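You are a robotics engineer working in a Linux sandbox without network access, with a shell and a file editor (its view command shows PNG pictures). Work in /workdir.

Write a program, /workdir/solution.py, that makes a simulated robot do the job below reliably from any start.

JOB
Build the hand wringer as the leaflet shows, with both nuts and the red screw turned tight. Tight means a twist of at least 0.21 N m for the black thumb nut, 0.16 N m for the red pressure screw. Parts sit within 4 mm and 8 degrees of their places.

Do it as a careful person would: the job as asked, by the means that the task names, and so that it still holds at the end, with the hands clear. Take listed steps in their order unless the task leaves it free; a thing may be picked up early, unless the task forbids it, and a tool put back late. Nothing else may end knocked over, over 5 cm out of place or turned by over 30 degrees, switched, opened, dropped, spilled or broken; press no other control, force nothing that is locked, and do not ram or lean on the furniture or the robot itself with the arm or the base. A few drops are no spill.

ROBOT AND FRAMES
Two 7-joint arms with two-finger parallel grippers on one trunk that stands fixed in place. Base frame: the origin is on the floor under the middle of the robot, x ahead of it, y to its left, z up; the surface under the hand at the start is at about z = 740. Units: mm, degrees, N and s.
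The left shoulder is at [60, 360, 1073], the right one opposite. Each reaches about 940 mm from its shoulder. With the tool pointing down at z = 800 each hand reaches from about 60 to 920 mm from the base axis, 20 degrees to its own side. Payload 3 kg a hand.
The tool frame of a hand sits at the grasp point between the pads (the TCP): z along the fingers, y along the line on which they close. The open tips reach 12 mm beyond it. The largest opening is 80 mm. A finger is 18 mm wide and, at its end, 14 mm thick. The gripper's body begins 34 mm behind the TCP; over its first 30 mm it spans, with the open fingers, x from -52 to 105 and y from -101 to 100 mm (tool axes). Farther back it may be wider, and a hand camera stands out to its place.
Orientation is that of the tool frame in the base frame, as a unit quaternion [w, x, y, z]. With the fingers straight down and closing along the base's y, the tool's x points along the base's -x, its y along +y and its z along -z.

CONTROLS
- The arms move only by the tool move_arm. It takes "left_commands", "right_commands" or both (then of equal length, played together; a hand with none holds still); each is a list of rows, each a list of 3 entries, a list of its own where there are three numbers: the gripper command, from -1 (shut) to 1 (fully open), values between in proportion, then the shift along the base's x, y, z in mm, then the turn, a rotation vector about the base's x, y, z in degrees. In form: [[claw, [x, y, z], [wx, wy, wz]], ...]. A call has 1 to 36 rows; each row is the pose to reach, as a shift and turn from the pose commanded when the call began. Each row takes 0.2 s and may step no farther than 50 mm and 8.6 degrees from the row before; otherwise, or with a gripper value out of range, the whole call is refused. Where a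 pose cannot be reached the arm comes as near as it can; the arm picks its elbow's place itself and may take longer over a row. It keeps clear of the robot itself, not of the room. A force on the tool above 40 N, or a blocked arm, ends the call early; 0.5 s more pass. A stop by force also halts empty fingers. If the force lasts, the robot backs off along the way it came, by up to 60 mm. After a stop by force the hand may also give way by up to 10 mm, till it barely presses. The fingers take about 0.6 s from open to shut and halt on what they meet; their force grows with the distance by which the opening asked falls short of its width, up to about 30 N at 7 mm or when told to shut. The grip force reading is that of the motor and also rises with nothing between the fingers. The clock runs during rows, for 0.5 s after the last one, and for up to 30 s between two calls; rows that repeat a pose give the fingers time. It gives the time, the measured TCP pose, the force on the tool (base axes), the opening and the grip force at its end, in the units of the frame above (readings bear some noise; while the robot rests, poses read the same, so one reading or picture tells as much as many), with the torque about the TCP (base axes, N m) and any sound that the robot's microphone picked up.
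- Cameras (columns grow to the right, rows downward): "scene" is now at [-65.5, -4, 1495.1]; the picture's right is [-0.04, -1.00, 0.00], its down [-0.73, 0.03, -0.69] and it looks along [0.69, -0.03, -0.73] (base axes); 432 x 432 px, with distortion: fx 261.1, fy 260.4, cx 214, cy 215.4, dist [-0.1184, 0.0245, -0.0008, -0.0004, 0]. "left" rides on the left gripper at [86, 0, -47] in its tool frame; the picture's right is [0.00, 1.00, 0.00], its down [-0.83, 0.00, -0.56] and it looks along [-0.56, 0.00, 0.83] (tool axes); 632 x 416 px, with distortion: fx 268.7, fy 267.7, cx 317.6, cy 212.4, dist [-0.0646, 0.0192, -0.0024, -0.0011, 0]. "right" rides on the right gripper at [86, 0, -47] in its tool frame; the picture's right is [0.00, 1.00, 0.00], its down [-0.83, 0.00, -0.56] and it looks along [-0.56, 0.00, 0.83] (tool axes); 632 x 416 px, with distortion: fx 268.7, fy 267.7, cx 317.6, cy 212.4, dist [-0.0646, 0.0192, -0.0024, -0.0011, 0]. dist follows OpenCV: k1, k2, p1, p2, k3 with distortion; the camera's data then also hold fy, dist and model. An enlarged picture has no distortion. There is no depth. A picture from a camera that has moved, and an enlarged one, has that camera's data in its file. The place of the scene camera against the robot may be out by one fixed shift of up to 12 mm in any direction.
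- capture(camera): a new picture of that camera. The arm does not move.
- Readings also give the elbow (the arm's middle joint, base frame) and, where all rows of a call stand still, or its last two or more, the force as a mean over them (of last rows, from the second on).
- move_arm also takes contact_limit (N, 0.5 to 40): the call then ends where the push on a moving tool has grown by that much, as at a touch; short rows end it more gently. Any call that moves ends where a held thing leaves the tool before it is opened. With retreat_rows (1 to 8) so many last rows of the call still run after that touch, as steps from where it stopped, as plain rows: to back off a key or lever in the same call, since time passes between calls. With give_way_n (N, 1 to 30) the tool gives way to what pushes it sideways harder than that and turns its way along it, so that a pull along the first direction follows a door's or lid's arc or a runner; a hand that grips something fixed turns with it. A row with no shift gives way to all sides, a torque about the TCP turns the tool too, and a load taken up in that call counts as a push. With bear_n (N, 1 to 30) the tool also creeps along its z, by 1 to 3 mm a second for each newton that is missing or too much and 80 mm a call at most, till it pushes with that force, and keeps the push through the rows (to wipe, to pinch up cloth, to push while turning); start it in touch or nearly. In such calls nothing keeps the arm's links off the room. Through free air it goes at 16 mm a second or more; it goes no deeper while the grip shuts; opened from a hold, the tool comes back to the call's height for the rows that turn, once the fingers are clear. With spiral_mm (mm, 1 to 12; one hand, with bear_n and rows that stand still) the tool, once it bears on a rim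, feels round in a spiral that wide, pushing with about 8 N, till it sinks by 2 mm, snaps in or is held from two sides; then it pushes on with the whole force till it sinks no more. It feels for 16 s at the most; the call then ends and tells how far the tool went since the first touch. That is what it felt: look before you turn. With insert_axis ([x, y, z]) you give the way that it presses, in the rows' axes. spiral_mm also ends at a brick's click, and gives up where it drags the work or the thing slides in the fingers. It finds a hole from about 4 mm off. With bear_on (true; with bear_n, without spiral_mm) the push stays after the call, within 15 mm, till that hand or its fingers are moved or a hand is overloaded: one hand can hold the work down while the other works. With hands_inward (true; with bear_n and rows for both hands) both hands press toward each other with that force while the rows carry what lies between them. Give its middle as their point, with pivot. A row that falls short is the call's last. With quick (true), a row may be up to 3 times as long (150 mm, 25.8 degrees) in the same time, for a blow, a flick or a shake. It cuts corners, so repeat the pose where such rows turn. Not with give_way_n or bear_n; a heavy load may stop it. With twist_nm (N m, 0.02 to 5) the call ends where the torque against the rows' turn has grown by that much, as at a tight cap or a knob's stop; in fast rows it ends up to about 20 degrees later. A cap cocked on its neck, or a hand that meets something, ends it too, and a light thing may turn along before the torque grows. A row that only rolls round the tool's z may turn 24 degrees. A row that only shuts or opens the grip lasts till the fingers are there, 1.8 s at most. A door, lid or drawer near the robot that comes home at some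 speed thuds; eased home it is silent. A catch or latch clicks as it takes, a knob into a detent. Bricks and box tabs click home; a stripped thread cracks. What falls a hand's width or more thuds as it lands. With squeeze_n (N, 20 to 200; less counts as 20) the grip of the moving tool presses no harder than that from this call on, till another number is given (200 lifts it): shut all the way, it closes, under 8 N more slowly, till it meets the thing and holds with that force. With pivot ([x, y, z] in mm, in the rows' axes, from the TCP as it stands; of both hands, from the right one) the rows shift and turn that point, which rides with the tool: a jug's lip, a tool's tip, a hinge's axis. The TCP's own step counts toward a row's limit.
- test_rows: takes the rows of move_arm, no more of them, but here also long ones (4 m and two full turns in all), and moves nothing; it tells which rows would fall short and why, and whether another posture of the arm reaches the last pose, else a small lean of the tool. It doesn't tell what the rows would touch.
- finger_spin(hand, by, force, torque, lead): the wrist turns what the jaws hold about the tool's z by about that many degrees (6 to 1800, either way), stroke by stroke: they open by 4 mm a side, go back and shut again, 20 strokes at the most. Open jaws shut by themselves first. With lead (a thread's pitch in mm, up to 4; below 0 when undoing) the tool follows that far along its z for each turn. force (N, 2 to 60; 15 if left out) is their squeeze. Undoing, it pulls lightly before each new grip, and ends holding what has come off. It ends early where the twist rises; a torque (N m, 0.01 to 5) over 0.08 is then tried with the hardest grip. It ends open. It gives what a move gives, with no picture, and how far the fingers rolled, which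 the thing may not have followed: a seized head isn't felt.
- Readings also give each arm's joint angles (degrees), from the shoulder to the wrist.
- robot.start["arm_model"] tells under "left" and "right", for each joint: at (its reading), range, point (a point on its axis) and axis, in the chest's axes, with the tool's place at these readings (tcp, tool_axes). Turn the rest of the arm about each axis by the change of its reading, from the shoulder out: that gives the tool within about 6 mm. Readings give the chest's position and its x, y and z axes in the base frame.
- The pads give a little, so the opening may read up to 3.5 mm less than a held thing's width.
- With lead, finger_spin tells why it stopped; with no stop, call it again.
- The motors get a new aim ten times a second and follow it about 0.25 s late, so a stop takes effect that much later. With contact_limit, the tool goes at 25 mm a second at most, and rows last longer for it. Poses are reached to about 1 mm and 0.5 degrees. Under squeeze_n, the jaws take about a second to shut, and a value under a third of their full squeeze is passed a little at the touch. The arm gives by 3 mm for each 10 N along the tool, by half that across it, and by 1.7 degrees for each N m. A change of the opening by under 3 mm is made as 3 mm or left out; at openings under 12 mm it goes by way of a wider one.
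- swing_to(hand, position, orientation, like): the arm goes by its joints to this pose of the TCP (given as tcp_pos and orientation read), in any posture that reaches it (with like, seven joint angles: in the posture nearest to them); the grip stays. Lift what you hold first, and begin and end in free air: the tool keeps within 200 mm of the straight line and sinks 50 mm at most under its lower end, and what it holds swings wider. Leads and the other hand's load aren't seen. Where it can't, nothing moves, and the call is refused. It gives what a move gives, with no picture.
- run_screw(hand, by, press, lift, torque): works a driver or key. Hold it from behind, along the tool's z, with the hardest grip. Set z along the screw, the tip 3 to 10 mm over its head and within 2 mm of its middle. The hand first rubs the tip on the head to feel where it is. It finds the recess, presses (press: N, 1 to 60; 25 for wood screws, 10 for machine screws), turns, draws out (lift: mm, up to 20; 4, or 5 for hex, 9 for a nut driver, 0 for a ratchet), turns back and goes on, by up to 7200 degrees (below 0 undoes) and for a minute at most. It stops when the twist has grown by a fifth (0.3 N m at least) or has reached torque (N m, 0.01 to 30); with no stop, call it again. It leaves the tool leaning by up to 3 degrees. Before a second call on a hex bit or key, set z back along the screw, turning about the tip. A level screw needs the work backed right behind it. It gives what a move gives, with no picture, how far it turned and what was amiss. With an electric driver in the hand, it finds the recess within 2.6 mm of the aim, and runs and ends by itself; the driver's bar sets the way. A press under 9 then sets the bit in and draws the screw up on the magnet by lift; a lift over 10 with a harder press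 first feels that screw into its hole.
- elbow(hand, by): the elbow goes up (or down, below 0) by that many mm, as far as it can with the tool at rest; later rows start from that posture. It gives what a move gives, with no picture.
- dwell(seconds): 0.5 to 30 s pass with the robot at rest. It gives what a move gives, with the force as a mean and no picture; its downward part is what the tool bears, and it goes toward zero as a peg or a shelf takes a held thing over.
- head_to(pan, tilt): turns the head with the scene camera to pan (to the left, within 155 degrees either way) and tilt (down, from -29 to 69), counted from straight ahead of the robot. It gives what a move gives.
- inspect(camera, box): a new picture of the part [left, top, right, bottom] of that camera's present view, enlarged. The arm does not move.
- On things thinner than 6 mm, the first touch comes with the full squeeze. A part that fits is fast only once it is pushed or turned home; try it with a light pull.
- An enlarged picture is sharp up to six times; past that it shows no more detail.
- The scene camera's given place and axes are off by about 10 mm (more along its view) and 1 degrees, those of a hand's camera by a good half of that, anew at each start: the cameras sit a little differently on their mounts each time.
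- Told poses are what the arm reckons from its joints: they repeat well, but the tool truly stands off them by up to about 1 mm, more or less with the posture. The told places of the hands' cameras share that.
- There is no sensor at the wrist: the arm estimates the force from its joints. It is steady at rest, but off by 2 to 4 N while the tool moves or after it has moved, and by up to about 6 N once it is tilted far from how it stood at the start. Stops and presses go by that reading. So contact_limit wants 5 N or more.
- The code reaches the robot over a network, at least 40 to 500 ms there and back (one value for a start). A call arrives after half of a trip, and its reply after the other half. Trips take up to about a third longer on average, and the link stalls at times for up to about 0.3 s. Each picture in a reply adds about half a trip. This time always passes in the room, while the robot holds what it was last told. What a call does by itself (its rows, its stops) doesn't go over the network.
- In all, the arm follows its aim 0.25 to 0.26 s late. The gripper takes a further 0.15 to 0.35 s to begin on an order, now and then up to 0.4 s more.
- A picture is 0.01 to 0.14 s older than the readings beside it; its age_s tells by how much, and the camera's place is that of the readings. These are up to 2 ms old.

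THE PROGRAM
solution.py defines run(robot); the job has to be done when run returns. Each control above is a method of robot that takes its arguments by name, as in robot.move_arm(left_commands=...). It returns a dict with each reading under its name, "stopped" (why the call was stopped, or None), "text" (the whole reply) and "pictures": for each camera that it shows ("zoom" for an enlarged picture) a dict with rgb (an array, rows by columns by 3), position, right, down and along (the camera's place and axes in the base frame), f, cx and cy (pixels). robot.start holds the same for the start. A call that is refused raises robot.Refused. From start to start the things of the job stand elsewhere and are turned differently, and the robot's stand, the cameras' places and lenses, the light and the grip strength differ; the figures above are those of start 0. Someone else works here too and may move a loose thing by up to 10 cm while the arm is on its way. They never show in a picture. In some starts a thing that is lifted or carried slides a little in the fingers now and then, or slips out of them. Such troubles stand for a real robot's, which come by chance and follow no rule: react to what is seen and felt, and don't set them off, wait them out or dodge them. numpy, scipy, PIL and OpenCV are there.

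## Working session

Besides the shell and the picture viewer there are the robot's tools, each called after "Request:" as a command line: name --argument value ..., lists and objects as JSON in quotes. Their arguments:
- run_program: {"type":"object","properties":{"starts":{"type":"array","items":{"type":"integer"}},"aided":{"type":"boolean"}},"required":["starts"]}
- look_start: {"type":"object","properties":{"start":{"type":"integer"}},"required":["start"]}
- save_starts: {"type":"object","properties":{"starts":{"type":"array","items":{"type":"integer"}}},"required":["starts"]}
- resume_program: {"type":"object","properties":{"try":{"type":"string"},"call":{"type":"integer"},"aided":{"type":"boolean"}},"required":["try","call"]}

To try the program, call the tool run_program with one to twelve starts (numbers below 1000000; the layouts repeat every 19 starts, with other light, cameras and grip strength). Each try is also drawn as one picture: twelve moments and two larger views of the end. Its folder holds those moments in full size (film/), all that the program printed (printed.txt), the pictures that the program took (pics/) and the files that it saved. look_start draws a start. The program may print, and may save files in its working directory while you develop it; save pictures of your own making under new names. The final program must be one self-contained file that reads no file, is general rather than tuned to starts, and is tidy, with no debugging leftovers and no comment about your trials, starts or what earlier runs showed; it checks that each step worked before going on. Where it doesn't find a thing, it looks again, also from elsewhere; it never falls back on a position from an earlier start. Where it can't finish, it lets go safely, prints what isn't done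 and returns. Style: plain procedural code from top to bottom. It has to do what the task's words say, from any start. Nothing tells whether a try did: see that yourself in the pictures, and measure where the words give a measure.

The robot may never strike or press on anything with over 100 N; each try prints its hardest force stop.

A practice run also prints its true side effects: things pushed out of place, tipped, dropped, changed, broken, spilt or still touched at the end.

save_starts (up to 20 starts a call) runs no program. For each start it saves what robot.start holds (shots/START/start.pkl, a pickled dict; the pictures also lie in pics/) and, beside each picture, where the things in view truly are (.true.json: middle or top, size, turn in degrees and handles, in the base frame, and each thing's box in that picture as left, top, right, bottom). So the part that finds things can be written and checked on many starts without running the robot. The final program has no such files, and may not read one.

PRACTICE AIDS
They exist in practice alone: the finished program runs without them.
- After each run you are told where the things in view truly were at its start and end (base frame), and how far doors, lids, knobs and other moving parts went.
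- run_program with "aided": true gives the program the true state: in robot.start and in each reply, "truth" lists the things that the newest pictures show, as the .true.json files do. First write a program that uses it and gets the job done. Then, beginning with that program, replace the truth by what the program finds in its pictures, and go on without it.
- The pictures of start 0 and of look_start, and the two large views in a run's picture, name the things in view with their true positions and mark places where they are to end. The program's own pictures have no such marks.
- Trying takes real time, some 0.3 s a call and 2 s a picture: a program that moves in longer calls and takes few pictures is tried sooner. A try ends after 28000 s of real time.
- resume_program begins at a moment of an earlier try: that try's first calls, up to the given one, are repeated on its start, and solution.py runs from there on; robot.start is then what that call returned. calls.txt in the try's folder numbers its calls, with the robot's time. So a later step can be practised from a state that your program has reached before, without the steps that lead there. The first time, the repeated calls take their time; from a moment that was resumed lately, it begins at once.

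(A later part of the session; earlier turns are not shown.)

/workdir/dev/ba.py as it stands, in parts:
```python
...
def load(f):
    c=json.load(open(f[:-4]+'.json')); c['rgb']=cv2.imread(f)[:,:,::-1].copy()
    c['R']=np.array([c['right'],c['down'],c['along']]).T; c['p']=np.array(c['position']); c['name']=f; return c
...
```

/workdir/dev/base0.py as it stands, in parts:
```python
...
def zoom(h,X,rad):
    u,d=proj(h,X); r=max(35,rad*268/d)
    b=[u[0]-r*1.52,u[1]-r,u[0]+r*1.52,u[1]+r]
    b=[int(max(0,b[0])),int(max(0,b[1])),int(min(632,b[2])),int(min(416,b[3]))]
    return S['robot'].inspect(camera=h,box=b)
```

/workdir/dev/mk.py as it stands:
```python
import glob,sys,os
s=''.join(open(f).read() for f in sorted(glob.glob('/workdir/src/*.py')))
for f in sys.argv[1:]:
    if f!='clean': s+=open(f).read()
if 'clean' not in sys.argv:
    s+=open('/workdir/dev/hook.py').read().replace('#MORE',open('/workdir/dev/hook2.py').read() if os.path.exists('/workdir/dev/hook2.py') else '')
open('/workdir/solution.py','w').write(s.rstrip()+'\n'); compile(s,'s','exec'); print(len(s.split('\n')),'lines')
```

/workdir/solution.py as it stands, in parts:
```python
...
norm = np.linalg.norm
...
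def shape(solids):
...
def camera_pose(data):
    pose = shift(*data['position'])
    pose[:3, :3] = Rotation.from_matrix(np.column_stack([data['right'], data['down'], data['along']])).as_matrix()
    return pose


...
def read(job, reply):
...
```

Request:
resume_program --try "056_start523" --call 607

```text
start 523: the program ran to its end; ended at 1743 s after 189 calls; force stops 0; side effects: none; picture: runs/058_start523/film.png
truly, at the start (base frame, mm): drip gutter middle [475.0, -485.0, 761.0], turned 0.0 degrees; crank roller middle [394.0, -72.0, 765.0], turned -90.0 degrees; plain roller middle [475.0, 176.0, 770.0], turned 0.0 degrees; bearing block middle [653.0, 376.0, 764.0], turned -77.0 degrees; red spring middle [650.0, 230.0, 761.0], turned -90.0 degrees; apron board middle [470.0, 265.0, 759.0], turned 0.0 degrees; bearing block middle [650.0, 290.0, 764.0], turned -90.0 degrees; red spring middle [650.0, 175.0, 761.0], turned -90.0 degrees; apron board middle [470.0, 347.0, 759.0], turned 0.0 degrees; black pressure beam middle [422.0, -307.0, 761.0], turned 174.0 degrees; green top bar middle [475.0, -392.0, 766.0], turned 0.0 degrees; black thumb nut middle [657.0, -392.0, 756.0], turned -34.0 degrees; black thumb nut middle [655.0, -283.0, 756.0], turned 93.0 degrees; red pressure screw middle [645.0, -480.0, 784.0], turned -90.0 degrees; screw holder middle [645.0, -480.0, 769.0], turned -90.0 degrees; wringer frame middle [565.0, -50.0, 860.0], turned -90.0 degrees
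truly, at the end (base frame, mm): drip gutter middle [564.0, -50.0, 772.0], turned 90.0 degrees; crank roller middle [561.0, -88.0, 806.0], turned -90.0 degrees; plain roller middle [564.0, -50.0, 869.0], turned 90.0 degrees; bearing block middle [565.0, -178.0, 889.0], turned -90.0 degrees; red spring middle [567.0, -177.0, 906.0], turned -65.0 degrees; apron board middle [502.0, -50.0, 838.0], turned -90.0 degrees; bearing block middle [565.0, 78.0, 889.0], turned 90.0 degrees; red spring middle [566.0, 78.0, 906.0], turned 111.0 degrees; apron board middle [627.0, -50.0, 838.0], turned -90.0 degrees; black pressure beam middle [566.0, -50.0, 925.0], turned -90.0 degrees; green top bar middle [565.0, -49.0, 956.0], turned 90.0 degrees; black thumb nut middle [657.0, -392.0, 756.0], turned -34.0 degrees; black thumb nut middle [587.0, 78.0, 968.0], turned 83.0 degrees; red pressure screw middle [645.0, -480.0, 784.0], turned -90.0 degrees; screw holder middle [645.0, -480.0, 769.0], turned -90.0 degrees
Stopped: test over
Not done: thumb nut, pressure screw, turning the crank straight down
```

```bash
cd /workdir; dev/F 057_start530 | cut -c1-190 | head -60; echo ======; dev/F 058_start523 | cut -c1-190 | head -70; diff -r dev/src_056 src | head -120
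```

```text
 871.9 #16 stock 9.6 [('bearing b', [61.0, 207.0, 27.0]), ('red sprin', [84.0, 280.0, 1.0]), ('red sprin', [85.0, 226.0, -0.0]), ('pressure ', [-90.0, -260.0, 5.0]), ('top bar', [-90.0, -342
 898.4 #24 look bearing block True [62. 206.8 27.5 -111. -93. 15.9] 0.7 2.2
 898.4 #24 plan bearing block None 0.3
 898.4 #24 plan bearing block None 0.3
 898.4 #24 plan bearing block None 0.7
 898.4 #24 plan bearing block None 0.7
 898.4 #24 plan bearing block None 0.7
 898.4 #24 plan bearing block None 0.7
 912.9 #31 look bearing block True [62.2 206.9 27.8 -110.6 -92.3 16.2] 0.75 2.0
 912.9 #31 plan bearing block None 0.3
 912.9 #31 plan bearing block None 0.3
 912.9 #31 plan bearing block None 0.7
 912.9 #31 plan bearing block None 0.7
 912.9 #31 plan bearing block None 0.7
 912.9 #31 plan bearing block None 0.7
 912.9 #31 plan bearing block left 43.8 w 28.160391322183365 36.160391322183365 pick [56.4 203.6 25.9 -28. -9.5 -94.9] put [-87.8 302.2 25.6 25.9 -22.6 140.] 2.7
 931.6 #35 grasp True 21.3 [62.3 206.6 27.8 -109.5 -93.8 16.8] 0.59
 947.1 #41 measure True [-90.2 298.6 70.6 -141.2 46.8 -47.] in [-0.8 -3.4 2. -12. 128.7 -29.1] 0.26 1.1
 955.4 #44 put down
 965.4 #49 look bearing block True [-87.3 306.4 29.3 43. 143.1 -11.9] 0.69 2.0
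 965.4 #49 plan bearing block None 0.4
 965.4 #49 plan bearing block left 27.3 w 21.8 35.8 pick [-70.4 295.2 31.7 8.5 27.7 -32.7] put [-81.2 297.8 40.8 9.5 -16.3 59.5] 2.8
 984.9 #55 grasp True 21.9 [-87.7 307.2 29.3 43. 143.1 -11.9] 0.6
 994.9 #61 measure True [-90.8 300.2 66.9 0.6 113.4 -1.1] in [-21.9 -0.2 3.2 -0.4 -121.6 1.2] 0.6 0.3
1002.4 #64 put down
1015.9 #72 look bearing block True [-105.6 299.3 22. -0.5 90. 0.5] 0.78 4.1
1015.9 #72 plan bearing block None 0.4
1015.9 #72 plan bearing block left 14.9 w 21.8 35.8 pick [-93.4 299.4 40.2 -0.2 45. 0.6] put [-80. 317.9 25.8 -18. -18. -88.6] 7.8
1044.2 #79 grasp True 22.0 [-106.7 299.8 22. -1. 90. 1.] 0.69
1054.7 #84 measure True [-79.8 301.5 52. 6.7 16.1 -59.4] in [-20.7 -0.9 12.9 1.7 -39.7 -0.7] 0.67 1.2
1060.2 #85 move_arm left [574.6, 367.1, 777.9] F [-0.8, 2.5, -0.6] o 22.0 r13 touch
1063.5 #87 put down
1071.5 #92 look bearing block True [-83.8 308.4 1.6 0. -0. 117.6] 0.78 2.1
1071.5 #92 plan bearing block left 5.2 w 13.4 27.4 pick [-83.4 307.6 23.5 4.1 6.8 -62.3] put [-0.9 127. 168.9 -11.8 0. 179.6] 0.4
1087.6 #98 grasp True 13.3 [-83.8 309. 1.6 0. -0. 117.4] 0.7
1097.0 #103 measure False [0.4 127.1 259.8 0.1 -0.4 179.8] in [0.9 0. 21.9 0. 7.5 0.] 0.17 0.4
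1097.0 #103 insert False 13.3
1109.8 #109 measure True [-76.4 300.4 37.1 -0.4 4.2 1.2] in [-5. -0.9 29.7 0.6 3.1 -0.8] 0.32 1.3
1118.2 #112 put down
1126.7 #118 look bearing block True [-85.2 298.7 1.5 0. 0. -2.1] 0.79 1.4
1126.7 #118 plan bearing block left 5.1 w 13.4 27.4 pick [-84.2 298.7 23.4 0.2 7.5 -2.1] put [-0.9 127. 168.9 -11.8 0. 179.6] 0.4
1141.3 #124 grasp True 13.3 [-85.6 298.9 1.5 0. 0. -2.1] 0.78
1152.3 #129 measure True [-0.3 125.5 257.8 -1.4 -0.4 179.5] in [0.1 -1.5 25.2 0.1 6.5 0.5] 0.81 0.4
1155.3 #132 measure True [-1.1 127.3 230.9 0.1 0.4 179.5] in [-0.5 -1.2 24.4 0. 6.6 0.6] 0.72 0.3
1156.8 #135 measure True [0.7 127. 230.1 -0. 0.3 -179.7] in [-0.4 -1.2 24.2 0.1 6.6 0.4] 0.7 0.3
1158.4 #138 measure True [-0.4 126.4 229.8 0.1 0.2 179.9] in [-0.9 -2.1 24.6 0.2 6.6 0.3] 0.72 0.3
1162.5 #142 measure True [0.6 127.8 200.4 0.2 0.1 179.9] in [-0.2 -1.4 23.8 0.1 6.6 0.4] 0.56 0.3
1163.9 #145 measure True [-0.2 127.2 200.8 -0.6 -0.7 180.] in [-0.4 -1.8 24.4 0.1 6.6 0.6] 0.58 0.3
1169.0 #148 measure True [0.1 127.4 145.3 0.2 0. 179.9] in [-0.8 -1.6 24.3 0.2 6.6 0.5] 0.78 0.3
1169.0 #148 insert True 13.3
1185.2 #157 look bearing block True [0.8 127.4 126.5 0. 0. 0.3] 0.74 3.1
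1194.4 #160 end cpu 69.816139123
======
1213.2 #19 stock 6.0 [('thumb nut', [92.0, -342.0, -0.0]), ('thumb nut', [163.0, -319.0, -12.0]), ('pressure ', [77.0, -435.0, 3.0]), ('screw hol', [80.0, -430.0, -0.0])]
1236.1 #26 look thumb nut True [163.9 -317.7 7. -127.2 127.3 -0.2] 0.71 2.1
1236.1 #26 plan thumb nut None 1.4
1236.1 #26 plan thumb nut None 1.4
1236.1 #26 plan thumb nut None 5.4
1236.1 #26 plan thumb nut None 5.7
1236.1 #26 plan thumb nut None 5.7
1236.1 #26 plan thumb nut None 5.6
1282.1 #36 swing_to right [1.5, -14.6, 1.8, 118.5, 0.4, 76.2, 3.1] 
1289.8 #39 look thumb nut True [164.2 -317.9 6.9 -126.6 127.9 -0.2] 0.92 1.6
1289.8 #39 plan thumb nut None 1.6
1289.8 #39 plan thumb nut None 1.5
1289.8 #39 plan thumb nut None 5.5
1289.8 #39 plan thumb nut None 5.5
1289.8 #39 plan thumb nut None 5.7
1289.8 #39 plan thumb nut None 5.6
1289.8 #39 plan thumb nut right 41.1 w 27.315124029449056 35.31512402944905 pick [161.2 -317.9 8.9 -0.3 -10.5 0.7] put [-107. -300. 16.9 -16.1 0.3 -178.5] 18.6
1333.9 #45 grasp True 26.9 [164. -317.6 6.9 -126.6 127.8 -0.2] 1.0
1349.2 #52 measure True [-113.2 -299.7 57.2 -151.3 88.1 -11.6] in [3.8 -6.1 -4. 83.1 139.8 -13.4] 0.51 1.1
1354.9 #53 move_arm right [461.4, -350.2, 765.2] F [-4.4, 0.2, 3.6] o 26.9 r13 touch
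1358.4 #55 put down
1367.7 #60 look thumb nut True [-108.5 -300.3 15.5 -152. 96.4 -0.2] 0.69 2.1
1367.7 #60 plan thumb nut None 2.8
1367.7 #60 plan thumb nut right 29.4 w 27.5 41.5 pick [-105. -300.6 16.6 1.8 44.8 -4.5] put [-110. -306.6 22. 17.9 -18.1 88.7] 6.7
1396.2 #66 move_arm right [459.1, -350.0, 764.0] F [-6.4, -1.5, 6.0] o 42.0 r20 touch
1397.5 #67 grasp True 26.9 [-109.2 -300.3 15.5 -152. 96.4 -0.2] 0.7
1413.5 #74 measure True [-110.8 -306.6 62.2 -84.7 84.8 56.9] in [-4.7 -1. -1.8 -0.1 -134.6 1.1] 0.47 1.1
1419.1 #75 move_arm right [455.0, -356.6, 770.0] F [-2.2, -2.2, 3.8] o 26.9 r13 touch
1422.3 #77 put down
1432.3 #83 look thumb nut True [-114.4 -316.9 12.4 -50.7 61.4 84.9] 0.68 2.0
1432.3 #83 plan thumb nut right 6.4 w 27.5 41.5 pick [-114.4 -304.6 19.2 -34.7 29.1 81.8] put [24.6 126.2 231.3 39. -10.4 145.6] 8.0
1464.7 #90 grasp True 26.6 [-113.9 -318.1 12.4 -50.9 61.4 85.1] 0.86
1477.0 #96 measure True [24.7 126. 254.6 -1.9 0.3 150.] in [0.2 0.4 16. 0.2 -31.4 -0.1] 0.86 0.2
1480.2 #99 measure True [21.3 126.8 227.2 -0.4 0.1 150.1] in [-0.9 -0.8 15.6 0.3 -31.4 -0.1] 0.88 0.2
1481.9 #102 measure True [22.1 127.8 226.8 0.3 0.3 150.1] in [-0.8 -1. 15.8 0.2 -31.4 -0.] 0.88 0.2
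1484.4 #103 move_arm right [588.5, 77.5, 980.7] F [-2.9, -0.7, 5.3] o 26.6 r4 touch
1484.4 #105 measure True [22.2 127.3 217.9 0.3 -0.2 150.1] in [-0.9 -0.7 16. 0.2 -31.4 0.] 0.86 0.2
1484.4 #105 insert True 26.6
1497.8 #112 look thumb nut True [22. 127.5 217.3 -0.2 0. 149.] 0.78 1.8
1513.0 #118 grasp True 26.6 [21.1 128.7 217.3 -0.2 0. 149.] 0.72
1555.9 #119 finger_spin right [587.0, 78.4, 980.4] F [-4.0, 0.9, 3.4] o 41.6 720.0 
1577.1 #133 borne 0.06 0.16 -127.8 980.1
1620.0 #134 finger_spin right [587.4, 78.4, 977.9] F [-3.6, 0.8, 4.8] o 41.6 720.0 
1641.1 #148 borne -0.02 0.09 -126.5 978.1
1691.7 #149 finger_spin right [587.1, 79.0, 976.0] F [-4.7, -1.6, 4.0] o 41.6 650.0 the twist at the wrist rose to the torque asked for
1700.6 #155 borne 0.24 0.22 -126.8 976.5
1708.6 #162 borne 0.21 0.12 -126.5 976.5
1720.6 #172 borne 0.5 0.19 -126.3 975.7
1724.2 #174 tighten True
1733.5 #180 look thumb nut True [22.1 127.5 211.2 -0.2 -0. 140.7] 0.67 2.8
1743.0 #184 end cpu 121.498114499
diff -r dev/src_056/e_motion.py src/e_motion.py
184c184
<     return arm.gap > arm.width - 7
---
>     return arm.gap > arm.least
diff -r dev/src_056/f_parts.py src/f_parts.py
13c13
<                    width=width, opening=min(80, width + 2 * (play + abs(rake))),
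---
>                    width=width, opening=min(80, width + 2 * (play + abs(rake))), exact=True,
diff -r dev/src_056/i_plan.py src/i_plan.py
43c43
< def resting_places(job, part):
---
> def resting_places(job, part, rests=None):
45c45
<     upright is cheapest, then lying with its top away from the robot."""
---
>     upright is cheapest, then lying with its top away from the robot. Other rests than its own may be given."""
59c59
<     for spot, rest, lean, spin in product(spots, part.rests, leans, ALL_ROUND[::2]):
---
>     for spot, rest, lean, spin in product(spots, rests or part.rests, leans, ALL_ROUND[::2]):
93a94,112
> 
> 
> def pinches(part, seed):
>     """Ways to hold a small part just anyhow, from any side above it. The closer the fingers come to the line and
>     the middle of a proper grip, the cheaper."""
>     chance, body, found = np.random.default_rng(seed), skin(part.shape, 4), []
>     lines = np.array([(same @ grip.pose)[:3, 1] for grip in part.grips for same in part.alike])
>     core = part.shape.solids[0].corners.mean(0)
>     for yaw, tilt, roll in chance.uniform((0, -55, -18), (360, 55, 18), (800 + 24000 // len(part.alike), 3)):
>         offset = chance.uniform(0, 0.8) * (chance.choice(body) - core)
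>         tool = shift(*apply(part.pose, core + offset)) @ turn(yaw * Z) @ DOWN @ turn(tilt * Y) @ turn(roll * X)
>         pose = inverse(part.pose) @ tool @ shift(z=-5)
>         local, askew = apply(inverse(pose), body), np.degrees(np.arccos(min(1, np.abs(lines @ pose[:3, 1]).max())))
>         span = local[(np.abs(local[:, 0]) < 12) & (local[:, 2] < 14), 1]
>         if askew < 32 and local[:, 2].min() > -31 and len(span) and np.ptp(span) > 12:
>             pose = pose @ shift(y=(span.min() + span.max()) / 2)
>             found.append(Record(pose=pose, start=pose, width=np.ptp(span), opening=np.ptp(span) + 8, exact=False,
>                                 cost=askew / 3 + norm(offset) / 2))
>     return found
diff -r dev/src_056/j_handle.py src/j_handle.py
49,50c49,51
<             if abs(arm.gap - grip.width) < 4:
<                 arm.held, arm.hold, arm.width, arm.seen = part, inverse(grip.pose), arm.gap, None
---
>             if abs(arm.gap - grip.width) < 4 or not grip.exact and arm.gap > 9:
>                 arm.held, arm.hold, arm.seen = part, inverse(grip.pose), None
>                 arm.width, arm.least = arm.gap, arm.gap - 7 if grip.exact else 5
169c170
< def put_down(job, arm):
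---
> def put_down(job, arm, rests=None):
172,173c173,174
<     goals, costs = resting_places(job, part)
<     costs = costs.clip(0, 30)
---
>     goals, costs = resting_places(job, part, rests)
>     costs = costs.clip(0, 45)
202a204,215
> def carry_off(job, part, seed):
>     """Gets a small part out of a corner in which it cannot be turned, by taking it to a free patch just as it lies."""
>     rests = [turn(turn_vector(part.pose))]
>     goals, costs = resting_places(job, part, rests)
>     move = plan(job, part, pinches(part, seed), goals, lambda *_: costs, 14)
>     if move is not None and grasp(job, part, move):
>         if lift(job, move.arm):
>             put_down(job, move.arm, rests)
>         else:
>             let_go(job, move.arm, move.grip.opening)
> 
> 
310a324,325
>             elif move is None and part.small and misses > 1:
>                 carry_off(job, part, misses)
```

```bash
cd /workdir && python3 dev/mk.py clean && awk 'length>120' solution.py; grep -n -E "_sn|_Rec|pickle|truth|open\(" solution.py; rm -rf dev/src_059; cp -r src dev/src_059; cp solution.py dev/solution_059.py; python3 - <<'E'
import ast,builtins,symtable
src=open('/workdir/solution.py').read(); tree=ast.parse(src)
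top=symtable.symtable(src,'s','exec'); defined={s.get_name() for s in top.get_symbols() if s.is_assigned() or s.is_imported() or s.is_namespace()}
used={n.id for n in ast.walk(tree) if isinstance(n,ast.Name) and isinstance(n.ctx,ast.Load)}
print('unused',defined-used-{'run'})
def walk(t):
    for s in t.get_symbols():
        if s.is_global() and s.get_name() not in defined and not hasattr(builtins,s.get_name()): print('undefined',s.get_name())
    for c in t.get_children(): walk(c)
walk(top)
E
```

```text
1989 lines
unused set()
```

Request:
run_program --starts '[532,533,534,535,536,537,538,539,540,541,542,543]' --aided false

```text
start 532: the program ran to its end; ended at 1766 s after 783 calls; force stops 0; side effects: none; picture: runs/059_start532/film.png
truly, at the start (base frame, mm): drip gutter middle [425.0, -435.0, 761.0], turned 0.0 degrees; crank roller middle [344.0, -22.0, 765.0], turned -90.0 degrees; plain roller middle [425.0, 226.0, 770.0], turned 0.0 degrees; bearing block middle [602.0, 416.0, 764.0], turned 47.0 degrees; red spring middle [600.0, 280.0, 761.0], turned -90.0 degrees; apron board middle [420.0, 315.0, 759.0], turned 0.0 degrees; bearing block middle [600.0, 340.0, 764.0], turned -90.0 degrees; red spring middle [600.0, 225.0, 761.0], turned -90.0 degrees; apron board middle [420.0, 397.0, 759.0], turned 0.0 degrees; black pressure beam middle [425.0, -260.0, 761.0], turned 0.0 degrees; green top bar middle [425.0, -342.0, 766.0], turned 0.0 degrees; black thumb nut middle [602.0, -244.0, 756.0], turned 22.0 degrees; black thumb nut middle [600.0, -340.0, 756.0], turned -90.0 degrees; red pressure screw middle [595.0, -430.0, 784.0], turned -90.0 degrees; screw holder middle [595.0, -430.0, 769.0], turned -90.0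 degrees; wringer leaflet middle [812.0, -352.0, 873.0], turned -90.0 degrees
truly, at the end (base frame, mm): drip gutter middle [515.0, -1.0, 772.0], turned 90.0 degrees; crank roller middle [515.0, -38.0, 805.0], turned -90.0 degrees; plain roller middle [514.0, -1.0, 869.0], turned -90.0 degrees; bearing block middle [515.0, 128.0, 889.0], turned -90.0 degrees; red spring middle [515.0, 129.0, 906.0], turned 102.0 degrees; apron board middle [453.0, 0.0, 838.0], turned -90.0 degrees; bearing block middle [514.0, -128.0, 889.0], turned -90.0 degrees; red spring middle [514.0, -128.0, 906.0], turned 36.0 degrees; apron board middle [576.0, 0.0, 838.0], turned -90.0 degrees; black pressure beam middle [515.0, 0.0, 925.0], turned 90.0 degrees; green top bar middle [516.0, 0.0, 956.0], turned 90.0 degrees; black thumb nut middle [537.0, 128.0, 968.0], turned -78.0 degrees; black thumb nut middle [492.0, -128.0, 968.0], turned 62.0 degrees; red pressure screw middle [516.0, 0.0, 964.0], turned -11.0 degrees; screw holder middle [595.0, -430.0, 769.0], turned -90.0 degrees
The wringer is built.

start 533: the program ran to its end; ended at 1758 s after 787 calls; force stops 0; side effects: none; picture: runs/059_start533/film.png
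truly, at the start (base frame, mm): drip gutter middle [425.0, -435.0, 761.0], turned 0.0 degrees; crank roller middle [344.0, -22.0, 765.0], turned -90.0 degrees; plain roller middle [425.0, 226.0, 770.0], turned 0.0 degrees; bearing block middle [650.0, 445.0, 758.0], turned 3.0 degrees; red spring middle [600.0, 280.0, 761.0], turned -90.0 degrees; apron board middle [420.0, 315.0, 759.0], turned 0.0 degrees; bearing block middle [600.0, 340.0, 764.0], turned -90.0 degrees; red spring middle [600.0, 225.0, 761.0], turned -90.0 degrees; apron board middle [420.0, 397.0, 759.0], turned 0.0 degrees; black pressure beam middle [425.0, -260.0, 761.0], turned 0.0 degrees; green top bar middle [425.0, -342.0, 766.0], turned 0.0 degrees; black thumb nut middle [600.0, -280.0, 756.0], turned -90.0 degrees; black thumb nut middle [611.0, -211.0, 756.0], turned -98.0 degrees; red pressure screw middle [595.0, -430.0, 784.0], turned -90.0 degrees; wringer frame middle [515.0, 0.0, 860.0], turned -90.0 degrees; screw holder middle [595.0, -430.0, 769.0], turned -90.0 degrees
truly, at the end (base frame, mm): drip gutter middle [515.0, 0.0, 772.0], turned 90.0 degrees; crank roller middle [514.0, -38.0, 805.0], turned -90.0 degrees; plain roller middle [514.0, -1.0, 869.0], turned -90.0 degrees; bearing block middle [516.0, 128.0, 889.0], turned -90.0 degrees; red spring middle [517.0, 128.0, 906.0], turned 106.0 degrees; apron board middle [577.0, -1.0, 838.0], turned -90.0 degrees; bearing block middle [515.0, -128.0, 889.0], turned -90.0 degrees; red spring middle [516.0, -128.0, 906.0], turned 37.0 degrees; apron board middle [453.0, 0.0, 838.0], turned -90.0 degrees; black pressure beam middle [516.0, 0.0, 925.0], turned 90.0 degrees; green top bar middle [514.0, -1.0, 956.0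], turned 90.0 degrees; black thumb nut middle [492.0, -128.0, 968.0], turned -61.0 degrees; black thumb nut middle [538.0, 128.0, 968.0], turned 136.0 degrees; red pressure screw middle [514.0, -1.0, 964.0], turned -15.0 degrees; screw holder middle [595.0, -430.0, 769.0], turned -90.0 degrees
The wringer is built.

start 534: the program ran to its end; ended at 1790 s after 809 calls; force stops 0; side effects: none; picture: runs/059_start534/film.png
truly, at the start (base frame, mm): drip gutter middle [425.0, -485.0, 761.0], turned 0.0 degrees; crank roller middle [344.0, -72.0, 765.0], turned -90.0 degrees; plain roller middle [425.0, 176.0, 770.0], turned 0.0 degrees; bearing block middle [600.0, 350.0, 764.0], turned -90.0 degrees; red spring middle [600.0, 230.0, 761.0], turned -90.0 degrees; apron board middle [420.0, 265.0, 759.0], turned 0.0 degrees; bearing block middle [600.0, 290.0, 764.0], turned -90.0 degrees; red spring middle [600.0, 175.0, 761.0], turned -90.0 degrees; apron board middle [420.0, 347.0, 759.0], turned 0.0 degrees; black pressure beam middle [425.0, -310.0, 761.0], turned 0.0 degrees; green top bar middle [425.0, -392.0, 766.0], turned 0.0 degrees; black thumb nut middle [600.0, -330.0, 756.0], turned -90.0 degrees; black thumb nut middle [615.0, -423.0, 756.0], turned -128.0 degrees; red pressure screw middle [595.0, -480.0, 784.0], turned -90.0 degrees; screw holder middle [595.0, -480.0, 769.0], turned -90.0 degrees; wringer frame middle [515.0, -50.0, 860.0], turned -90.0 degrees
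truly, at the end (base frame, mm): drip gutter middle [515.0, -50.0, 772.0], turned 90.0 degrees; crank roller middle [516.0, -88.0, 805.0], turned -90.0 degrees; plain roller middle [516.0, -49.0, 869.0], turned 90.0 degrees; bearing block middle [516.0, -178.0, 890.0], turned -90.0 degrees; red spring middle [516.0, 78.0, 907.0], turned 110.0 degrees; apron board middle [577.0, -49.0, 838.0], turned -90.0 degrees; bearing block middle [516.0, 78.0, 890.0], turned 90.0 degrees; red spring middle [515.0, -178.0, 907.0], turned 51.0 degrees; apron board middle [452.0, -49.0, 838.0], turned -90.0 degrees; black pressure beam middle [514.0, -49.0, 925.0], turned 90.0 degrees; green top bar middle [515.0, -50.0, 956.0], turned 90.0 degrees; black thumb nut middle [537.0, 78.0, 968.0], turned 34.0 degrees; black thumb nut middle [492.0, -178.0, 968.0], turned -77.0 degrees; red pressure screw middle [515.0, -50.0, 964.0], turned -4.0 degrees; screw holder middle [595.0, -480.0, 769.0], turned -90.0 degrees
The wringer is built.

start 535: the program ran to its end; ended at 1808 s after 885 calls; force stops 0; side effects: none; picture: runs/059_start535/film.png
truly, at the start (base frame, mm): drip gutter middle [525.0, -435.0, 761.0], turned 0.0 degrees; crank roller middle [444.0, -22.0, 765.0], turned -90.0 degrees; plain roller middle [525.0, 226.0, 770.0], turned 0.0 degrees; bearing block middle [700.0, 400.0, 764.0], turned -90.0 degrees; red spring middle [700.0, 280.0, 761.0], turned -90.0 degrees; apron board middle [520.0, 315.0, 759.0], turned 0.0 degrees; bearing block middle [700.0, 340.0, 764.0], turned -90.0 degrees; red spring middle [700.0, 225.0, 761.0], turned -90.0 degrees; apron board middle [520.0, 397.0, 759.0], turned 0.0 degrees; black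 pressure beam middle [525.0, -260.0, 761.0], turned 0.0 degrees; green top bar middle [525.0, -342.0, 766.0], turned 0.0 degrees; black thumb nut middle [702.0, -206.0, 756.0], turned -15.0 degrees; black thumb nut middle [700.0, -340.0, 756.0], turned -90.0 degrees; red pressure screw middle [695.0, -430.0, 784.0], turned -90.0 degrees; wringer frame middle [615.0, 0.0, 860.0], turned -90.0 degrees; wringer leaflet middle [878.0, -311.0, 873.0], turned -81.0 degrees
truly, at the end (base frame, mm): drip gutter middle [615.0, 0.0, 772.0], turned 90.0 degrees; crank roller middle [615.0, -38.0, 805.0], turned -90.0 degrees; plain roller middle [614.0, 1.0, 869.0], turned 90.0 degrees; bearing block middle [614.0, 129.0, 890.0], turned 90.0 degrees; red spring middle [615.0, -127.0, 907.0], turned -84.0 degrees; apron board middle [553.0, 0.0, 838.0], turned -90.0 degrees; bearing block middle [614.0, -127.0, 890.0], turned -90.0 degrees; red spring middle [615.0, 128.0, 907.0], turned 65.0 degrees; apron board middle [676.0, 0.0, 838.0], turned -90.0 degrees; black pressure beam middle [614.0, 0.0, 925.0], turned 90.0 degrees; green top bar middle [614.0, 0.0, 956.0], turned 90.0 degrees; black thumb nut middle [638.0, 128.0, 968.0], turned -8.0 degrees; black thumb nut middle [593.0, -128.0, 968.0], turned 33.0 degrees; red pressure screw middle [614.0, 0.0, 964.0], turned -30.0 degrees; screw holder middle [695.0, -430.0, 769.0], turned -90.0 degrees
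The wringer is built.

start 536: the program ran to its end; ended at 2177 s after 1014 calls; force stops 0; side effects: none; picture: runs/059_start536/film.png
truly, at the start (base frame, mm): drip gutter middle [380.0, -481.0, 761.0], turned 177.0 degrees; crank roller middle [394.0, -72.0, 765.0], turned -90.0 degrees; plain roller middle [475.0, 176.0, 770.0], turned 0.0 degrees; bearing block middle [650.0, 350.0, 764.0], turned -90.0 degrees; red spring middle [650.0, 230.0, 761.0], turned -90.0 degrees; apron board middle [470.0, 265.0, 759.0], turned 0.0 degrees; bearing block middle [650.0, 290.0, 764.0], turned -90.0 degrees; red spring middle [650.0, 175.0, 761.0], turned -90.0 degrees; apron board middle [470.0, 347.0, 759.0], turned 0.0 degrees; black pressure beam middle [475.0, -310.0, 761.0], turned 0.0 degrees; green top bar middle [475.0, -392.0, 766.0], turned 0.0 degrees; black thumb nut middle [651.0, -285.0, 756.0], turned -55.0 degrees; black thumb nut middle [650.0, -390.0, 756.0], turned -90.0 degrees; red pressure screw middle [658.0, -512.0, 780.0], turned -146.0 degrees; wringer frame middle [565.0, -50.0, 860.0], turned -90.0 degrees; screw holder middle [645.0, -480.0, 769.0], turned -90.0 degrees
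truly, at the end (base frame, mm): drip gutter middle [566.0, -49.0, 772.0], turned -90.0 degrees; crank roller middle [565.0, -89.0, 805.0], turned -90.0 degrees; plain roller middle [565.0, -49.0, 869.0], turned 90.0 degrees; bearing block middle [566.0, -178.0, 889.0], turned -90.0 degrees; red spring middle [565.0, -178.0, 906.0], turned 177.0 degrees; apron board middle [504.0, -50.0, 838.0], turned -90.0 degrees; bearing block middle [566.0, 79.0, 889.0], turned 90.0 degrees; red spring middle [567.0, 78.0, 906.0], turned -144.0 degrees; apron board middle [628.0, -49.0, 838.0], turned -89.0 degrees; black pressure beam middle [566.0, -49.0, 925.0], turned 90.0 degrees; green top bar middle [566.0, -50.0, 956.0], turned 90.0 degrees; black thumb nut middle [588.0, 78.0, 968.0], turned 72.0 degrees; black thumb nut middle [543.0, -178.0, 968.0], turned 138.0 degrees; red pressure screw middle [566.0, -50.0, 964.0], turned -95.0 degrees; screw holder middle [645.0, -480.0, 769.0], turned -90.0 degrees
The wringer is built.

start 537: the program ran to its end; ended at 1988 s after 911 calls; force stops 1, the hardest at 40 N; side effects: none; picture: runs/059_start537/film.png
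truly, at the start (base frame, mm): drip gutter middle [425.0, -435.0, 761.0], turned 0.0 degrees; crank roller middle [344.0, -22.0, 765.0], turned -90.0 degrees; plain roller middle [425.0, 226.0, 770.0], turned 0.0 degrees; bearing block middle [600.0, 400.0, 764.0], turned -90.0 degrees; red spring middle [600.0, 280.0, 761.0], turned -90.0 degrees; apron board middle [420.0, 315.0, 759.0], turned 0.0 degrees; bearing block middle [600.0, 340.0, 764.0], turned -90.0 degrees; red spring middle [600.0, 225.0, 761.0], turned -90.0 degrees; apron board middle [420.0, 397.0, 759.0], turned 0.0 degrees; black pressure beam middle [425.0, -260.0, 761.0], turned 0.0 degrees; green top bar middle [425.0, -342.0, 766.0], turned 0.0 degrees; black thumb nut middle [598.0, -246.0, 756.0], turned 92.0 degrees; black thumb nut middle [600.0, -340.0, 756.0], turned -90.0 degrees; red pressure screw middle [582.0, -486.0, 775.0], turned -175.0 degrees; wringer frame middle [515.0, 0.0, 860.0], turned -90.0 degrees; screw holder middle [595.0, -430.0, 769.0], turned -90.0 degrees
truly, at the end (base frame, mm): drip gutter middle [515.0, -1.0, 772.0], turned 90.0 degrees; crank roller middle [516.0, -37.0, 805.0], turned -90.0 degrees; plain roller middle [514.0, 0.0, 869.0], turned 90.0 degrees; bearing block middle [516.0, 128.0, 890.0], turned 90.0 degrees; red spring middle [516.0, -127.0, 906.0], turned -72.0 degrees; apron board middle [454.0, 0.0, 838.0], turned -90.0 degrees; bearing block middle [516.0, -127.0, 890.0], turned -90.0 degrees; red spring middle [517.0, 128.0, 906.0], turned -122.0 degrees; apron board middle [576.0, 1.0, 838.0], turned -90.0 degrees; black pressure beam middle [515.0, 1.0, 925.0], turned 90.0 degrees; green top bar middle [515.0, 0.0, 956.0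], turned 90.0 degrees; black thumb nut middle [537.0, 128.0, 968.0], turned 3.0 degrees; black thumb nut middle [492.0, -128.0, 968.0], turned -61.0 degrees; red pressure screw middle [515.0, 0.0, 964.0], turned 0.0 degrees; screw holder middle [596.0, -429.0, 769.0], turned -88.0 degrees
The wringer is built.

start 538: the program ran to its end; ended at 1983 s after 834 calls; force stops 0; side effects: none; picture: runs/059_start538/film.png
truly, at the start (base frame, mm): drip gutter middle [525.0, -435.0, 761.0], turned 0.0 degrees; crank roller middle [444.0, -22.0, 765.0], turned -90.0 degrees; plain roller middle [525.0, 226.0, 770.0], turned 0.0 degrees; bearing block middle [727.0, 428.0, 764.0], turned 92.0 degrees; red spring middle [700.0, 280.0, 761.0], turned -90.0 degrees; apron board middle [520.0, 315.0, 759.0], turned 0.0 degrees; bearing block middle [700.0, 340.0, 764.0], turned -90.0 degrees; red spring middle [700.0, 225.0, 761.0], turned -90.0 degrees; apron board middle [520.0, 397.0, 759.0], turned 0.0 degrees; black pressure beam middle [525.0, -260.0, 761.0], turned 0.0 degrees; green top bar middle [525.0, -342.0, 766.0], turned 0.0 degrees; black thumb nut middle [695.0, -259.0, 756.0], turned 88.0 degrees; black thumb nut middle [705.0, -370.0, 756.0], turned -14.0 degrees; red pressure screw middle [674.0, -492.0, 769.0], turned -106.0 degrees; wringer frame middle [615.0, 0.0, 860.0], turned -90.0 degrees; blue work board middle [550.0, -20.0, 747.0], turned -90.0 degrees
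truly, at the end (base frame, mm): drip gutter middle [615.0, 0.0, 772.0], turned 90.0 degrees; crank roller middle [615.0, -39.0, 805.0], turned -90.0 degrees; plain roller middle [616.0, 1.0, 869.0], turned 90.0 degrees; bearing block middle [614.0, 129.0, 889.0], turned -90.0 degrees; red spring middle [614.0, 129.0, 906.0], turned 106.0 degrees; apron board middle [552.0, 1.0, 838.0], turned -90.0 degrees; bearing block middle [614.0, -128.0, 889.0], turned -90.0 degrees; red spring middle [613.0, -128.0, 906.0], turned -123.0 degrees; apron board middle [677.0, 0.0, 838.0], turned -90.0 degrees; black pressure beam middle [614.0, 1.0, 925.0], turned 90.0 degrees; green top bar middle [615.0, 0.0, 956.0], turned 90.0 degrees; black thumb nut middle [637.0, 128.0, 968.0], turned -48.0 degrees; black thumb nut middle [592.0, -128.0, 968.0], turned 32.0 degrees; red pressure screw middle [615.0, 0.0, 964.0], turned -30.0 degrees; screw holder middle [695.0, -430.0, 769.0], turned -90.0 degrees
The wringer is built.

start 539: the program ran to its end; ended at 2456 s after 920 calls; force stops 0; side effects: none; picture: runs/059_start539/film.png
truly, at the start (base frame, mm): drip gutter middle [475.0, -385.0, 761.0], turned 0.0 degrees; crank roller middle [394.0, 28.0, 765.0], turned -90.0 degrees; plain roller middle [475.0, 276.0, 770.0], turned 0.0 degrees; bearing block middle [650.0, 450.0, 764.0], turned -90.0 degrees; red spring middle [650.0, 330.0, 761.0], turned -90.0 degrees; apron board middle [470.0, 365.0, 759.0], turned 0.0 degrees; bearing block middle [650.0, 390.0, 764.0], turned -90.0 degrees; red spring middle [650.0, 275.0, 761.0], turned -90.0 degrees; apron board middle [470.0, 447.0, 759.0], turned 0.0 degrees; black pressure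 beam middle [475.0, -210.0, 761.0], turned 0.0 degrees; green top bar middle [475.0, -292.0, 766.0], turned 0.0 degrees; black thumb nut middle [667.0, -216.0, 756.0], turned 8.0 degrees; black thumb nut middle [660.0, -162.0, 756.0], turned 169.0 degrees; red pressure screw middle [628.0, -409.0, 769.0], turned 87.0 degrees; wringer frame middle [565.0, 50.0, 860.0], turned -90.0 degrees; wringer leaflet middle [802.0, -298.0, 873.0], turned -89.0 degrees
truly, at the end (base frame, mm): drip gutter middle [564.0, 50.0, 772.0], turned 90.0 degrees; crank roller middle [564.0, 12.0, 805.0], turned -90.0 degrees; plain roller middle [566.0, 51.0, 869.0], turned 90.0 degrees; bearing block middle [565.0, 177.0, 890.0], turned 90.0 degrees; red spring middle [563.0, -78.0, 906.0], turned -85.0 degrees; apron board middle [502.0, 50.0, 838.0], turned -90.0 degrees; bearing block middle [565.0, -78.0, 890.0], turned -90.0 degrees; red spring middle [565.0, 178.0, 907.0], turned 65.0 degrees; apron board middle [626.0, 49.0, 838.0], turned -90.0 degrees; black pressure beam middle [564.0, 51.0, 925.0], turned 90.0 degrees; green top bar middle [566.0, 49.0, 956.0], turned 90.0 degrees; black thumb nut middle [542.0, -78.0, 968.0], turned -179.0 degrees; black thumb nut middle [588.0, 178.0, 968.0], turned 70.0 degrees; red pressure screw middle [566.0, 49.0, 964.0], turned 45.0 degrees; screw holder middle [645.0, -380.0, 769.0], turned -90.0 degrees
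The wringer is built.

start 540: the program ran to its end; ended at 2304 s after 893 calls; force stops 0; side effects: none; picture: runs/059_start540/film.png
truly, at the start (base frame, mm): drip gutter middle [425.0, -335.0, 761.0], turned 0.0 degrees; crank roller middle [344.0, 78.0, 765.0], turned -90.0 degrees; plain roller middle [425.0, 326.0, 770.0], turned 0.0 degrees; bearing block middle [614.0, 530.0, 764.0], turned 88.0 degrees; red spring middle [600.0, 380.0, 761.0], turned -90.0 degrees; apron board middle [420.0, 415.0, 759.0], turned 0.0 degrees; bearing block middle [600.0, 440.0, 764.0], turned -90.0 degrees; red spring middle [600.0, 325.0, 761.0], turned -90.0 degrees; apron board middle [420.0, 497.0, 759.0], turned 0.0 degrees; black pressure beam middle [425.0, -160.0, 761.0], turned 0.0 degrees; green top bar middle [425.0, -242.0, 766.0], turned 0.0 degrees; black thumb nut middle [600.0, -180.0, 756.0], turned -90.0 degrees; black thumb nut middle [600.0, -240.0, 756.0], turned -90.0 degrees; red pressure screw middle [587.0, -388.0, 769.0], turned -65.0 degrees; wringer frame middle [515.0, 100.0, 860.0], turned -90.0 degrees; screw holder middle [595.0, -330.0, 769.0], turned -90.0 degrees
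truly, at the end (base frame, mm): drip gutter middle [515.0, 100.0, 772.0], turned 90.0 degrees; crank roller middle [515.0, 63.0, 805.0], turned -90.0 degrees; plain roller middle [514.0, 100.0, 869.0], turned -90.0 degrees; bearing block middle [514.0, 228.0, 889.0], turned -90.0 degrees; red spring middle [515.0, 228.0, 906.0], turned 56.0 degrees; apron board middle [577.0, 101.0, 838.0], turned -90.0 degrees; bearing block middle [515.0, -28.0, 889.0], turned -90.0 degrees; red spring middle [515.0, -28.0, 906.0], turned -145.0 degrees; apron board middle [453.0, 100.0, 838.0], turned -90.0 degrees; black pressure beam middle [515.0, 100.0, 925.0], turned 90.0 degrees; green top bar middle [513.0, 100.0, 956.0], turned 90.0 degrees; black thumb nut middle [537.0, 228.0, 968.0], turned -30.0 degrees; black thumb nut middle [492.0, -28.0, 968.0], turned -46.0 degrees; red pressure screw middle [513.0, 100.0, 964.0], turned -2.0 degrees; screw holder middle [595.0, -330.0, 769.0], turned -90.0 degrees
The wringer is built.

start 541: the program ran to its end; ended at 3023 s after 1276 calls; force stops 0; side effects: none; picture: runs/059_start541/film.png
truly, at the start (base frame, mm): drip gutter middle [475.0, -385.0, 761.0], turned 0.0 degrees; crank roller middle [394.0, 28.0, 765.0], turned -90.0 degrees; plain roller middle [475.0, 276.0, 770.0], turned 0.0 degrees; bearing block middle [650.0, 450.0, 764.0], turned -90.0 degrees; red spring middle [623.0, 536.0, 750.0], turned -4.0 degrees; apron board middle [470.0, 365.0, 759.0], turned 0.0 degrees; bearing block middle [650.0, 390.0, 764.0], turned -90.0 degrees; red spring middle [650.0, 275.0, 761.0], turned -90.0 degrees; apron board middle [470.0, 447.0, 759.0], turned 0.0 degrees; black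 pressure beam middle [475.0, -210.0, 761.0], turned 0.0 degrees; green top bar middle [475.0, -292.0, 766.0], turned 0.0 degrees; black thumb nut middle [659.0, -156.0, 756.0], turned 89.0 degrees; black thumb nut middle [650.0, -290.0, 756.0], turned -90.0 degrees; red pressure screw middle [645.0, -380.0, 784.0], turned -90.0 degrees; screw holder middle [645.0, -380.0, 769.0], turned -90.0 degrees; wringer leaflet middle [854.0, -288.0, 873.0], turned -92.0 degrees
truly, at the end (base frame, mm): drip gutter middle [564.0, 51.0, 772.0], turned 90.0 degrees; crank roller middle [565.0, 13.0, 805.0], turned -90.0 degrees; plain roller middle [566.0, 50.0, 869.0], turned 90.0 degrees; bearing block middle [565.0, 178.0, 889.0], turned 90.0 degrees; red spring middle [564.0, 178.0, 906.0], turned -90.0 degrees; apron board middle [503.0, 50.0, 838.0], turned -90.0 degrees; bearing block middle [565.0, -78.0, 889.0], turned -90.0 degrees; red spring middle [563.0, -79.0, 906.0], turned -101.0 degrees; apron board middle [626.0, 49.0, 838.0], turned -90.0 degrees; black pressure beam middle [565.0, 50.0, 925.0], turned 90.0 degrees; green top bar middle [564.0, 50.0, 956.0], turned 90.0 degrees; black thumb nut middle [543.0, -78.0, 968.0], turned -79.0 degrees; black thumb nut middle [588.0, 178.0, 968.0], turned -38.0 degrees; red pressure screw middle [564.0, 50.0, 964.0], turned -14.0 degrees; screw holder middle [645.0, -380.0, 769.0], turned -90.0 degrees
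The wringer is built.

start 542: the program ran to its end; ended at 1657 s after 777 calls; force stops 0; side effects: none; picture: runs/059_start542/film.png
truly, at the start (base frame, mm): drip gutter middle [475.0, -485.0, 761.0], turned 0.0 degrees; crank roller middle [394.0, -72.0, 765.0], turned -90.0 degrees; plain roller middle [475.0, 176.0, 770.0], turned 0.0 degrees; bearing block middle [653.0, 376.0, 764.0], turned -77.0 degrees; red spring middle [650.0, 230.0, 761.0], turned -90.0 degrees; apron board middle [470.0, 265.0, 759.0], turned 0.0 degrees; bearing block middle [650.0, 290.0, 764.0], turned -90.0 degrees; red spring middle [650.0, 175.0, 761.0], turned -90.0 degrees; apron board middle [470.0, 347.0, 759.0], turned 0.0 degrees; black pressure beam middle [422.0, -307.0, 761.0], turned 174.0 degrees; green top bar middle [475.0, -392.0, 766.0], turned 0.0 degrees; black thumb nut middle [657.0, -392.0, 756.0], turned -34.0 degrees; black thumb nut middle [655.0, -283.0, 756.0], turned 93.0 degrees; red pressure screw middle [645.0, -480.0, 784.0], turned -90.0 degrees; wringer frame middle [565.0, -50.0, 860.0], turned -90.0 degrees; screw holder middle [645.0, -480.0, 769.0], turned -90.0 degrees
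truly, at the end (base frame, mm): drip gutter middle [564.0, -49.0, 772.0], turned 90.0 degrees; crank roller middle [564.0, -88.0, 805.0], turned -90.0 degrees; plain roller middle [564.0, -49.0, 869.0], turned 90.0 degrees; bearing block middle [566.0, 79.0, 890.0], turned 90.0 degrees; red spring middle [567.0, -178.0, 907.0], turned -74.0 degrees; apron board middle [503.0, -49.0, 838.0], turned -90.0 degrees; bearing block middle [566.0, -178.0, 890.0], turned -90.0 degrees; red spring middle [566.0, 79.0, 907.0], turned -139.0 degrees; apron board middle [627.0, -50.0, 838.0], turned -90.0 degrees; black pressure beam middle [566.0, -50.0, 925.0], turned -90.0 degrees; green top bar middle [566.0, -50.0, 956.0], turned 90.0 degrees; black thumb nut middle [588.0, 78.0, 968.0], turned -59.0 degrees; black thumb nut middle [543.0, -178.0, 968.0], turned -46.0 degrees; red pressure screw middle [566.0, -50.0, 964.0], turned -14.0 degrees; screw holder middle [645.0, -480.0, 769.0], turned -90.0 degrees
The wringer is built.

start 543: the program ran to its end; ended at 1854 s after 791 calls; force stops 0; side effects: none; picture: runs/059_start543/film.png
truly, at the start (base frame, mm): drip gutter middle [475.0, -385.0, 761.0], turned 0.0 degrees; crank roller middle [394.0, 28.0, 765.0], turned -90.0 degrees; plain roller middle [475.0, 276.0, 770.0], turned 0.0 degrees; bearing block middle [679.0, 467.0, 764.0], turned -113.0 degrees; red spring middle [650.0, 330.0, 761.0], turned -90.0 degrees; apron board middle [470.0, 365.0, 759.0], turned 0.0 degrees; bearing block middle [650.0, 390.0, 764.0], turned -90.0 degrees; red spring middle [650.0, 275.0, 761.0], turned -90.0 degrees; apron board middle [470.0, 447.0, 759.0], turned 0.0 degrees; black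 pressure beam middle [475.0, -210.0, 761.0], turned 0.0 degrees; green top bar middle [475.0, -292.0, 766.0], turned 0.0 degrees; black thumb nut middle [653.0, -269.0, 756.0], turned -91.0 degrees; black thumb nut middle [649.0, -315.0, 756.0], turned 174.0 degrees; red pressure screw middle [621.0, -351.0, 769.0], turned 22.0 degrees; wringer frame middle [565.0, 50.0, 860.0], turned -90.0 degrees; wringer leaflet middle [824.0, -251.0, 873.0], turned -91.0 degrees
truly, at the end (base frame, mm): drip gutter middle [565.0, 50.0, 772.0], turned 90.0 degrees; crank roller middle [565.0, 12.0, 805.0], turned -90.0 degrees; plain roller middle [565.0, 50.0, 869.0], turned 90.0 degrees; bearing block middle [565.0, 178.0, 890.0], turned 90.0 degrees; red spring middle [566.0, 178.0, 907.0], turned 82.0 degrees; apron board middle [502.0, 50.0, 838.0], turned -90.0 degrees; bearing block middle [565.0, -78.0, 890.0], turned -90.0 degrees; red spring middle [564.0, -78.0, 907.0], turned -136.0 degrees; apron board middle [627.0, 51.0, 838.0], turned -90.0 degrees; black pressure beam middle [564.0, 50.0, 925.0], turned 90.0 degrees; green top bar middle [565.0, 50.0, 956.0], turned 90.0 degrees; black thumb nut middle [543.0, -78.0, 968.0], turned 145.0 degrees; black thumb nut middle [588.0, 178.0, 968.0], turned -150.0 degrees; red pressure screw middle [565.0, 50.0, 964.0], turned -3.0 degrees; screw holder middle [645.0, -380.0, 769.0], turned -90.0 degrees
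The wringer is built.
```

```bash
cd /workdir; cmp solution.py runs/059_start543/solution.py && echo same-as-run; python3 - <<'E'
import glob,json,numpy as np,os,cv2
ends=[]
for s in range(532,544):
    d='runs/059_start%d'%s
    fs=sorted(glob.glob(d+'/pics/*zoom.json'),key=lambda f:int(os.path.basename(f).split('_')[0]))
    P=[(int(os.path.basename(f).split('_')[0]),np.array(json.load(open(f))['position'])) for f in fs]
    # the board survey's viewpoints: high up and far out to one side
    first=[p for n,p in P if n<45 and 1080<p[2]<1140 and abs(p[1])>250]
    ref=max(first,key=lambda p:p[1])
    again=[n for n,p in P if n>48 and np.linalg.norm(p-ref)<12]
    print(s,'board searched again at pictures',again,'| printed:',open(d+'/printed.txt').read().strip())
    f=sorted(glob.glob(d+'/film/*.png'))
    im=cv2.imread([x for x in f if os.path.basename(x).startswith('11_')][0]); h,w=im.shape[:2]
    im=cv2.resize(im[int(h*.28):int(h*.78),int(w*.15):int(w*.85)],(390,280),interpolation=cv2.INTER_CUBIC); cv2.putText(im,str(s),(4,16),0,0.6,(0,255,255),2); ends.append(im)
cv2.imwrite('/tmp/ends.png',np.vstack([np.hstack(ends[i:i+4]) for i in range(0,12,4)]))
E
```

```text
same-as-run
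532 board searched again at pictures [] | printed: The wringer is built.
533 board searched again at pictures [] | printed: The wringer is built.
534 board searched again at pictures [482] | printed: The wringer is built.
535 board searched again at pictures [] | printed: The wringer is built.
536 board searched again at pictures [] | printed: The wringer is built.
537 board searched again at pictures [] | printed: The wringer is built.
538 board searched again at pictures [] | printed: The wringer is built.
539 board searched again at pictures [] | printed: The wringer is built.
540 board searched again at pictures [] | printed: The wringer is built.
541 board searched again at pictures [] | printed: The wringer is built.
542 board searched again at pictures [] | printed: The wringer is built.
543 board searched again at pictures [] | printed: The wringer is built.
```

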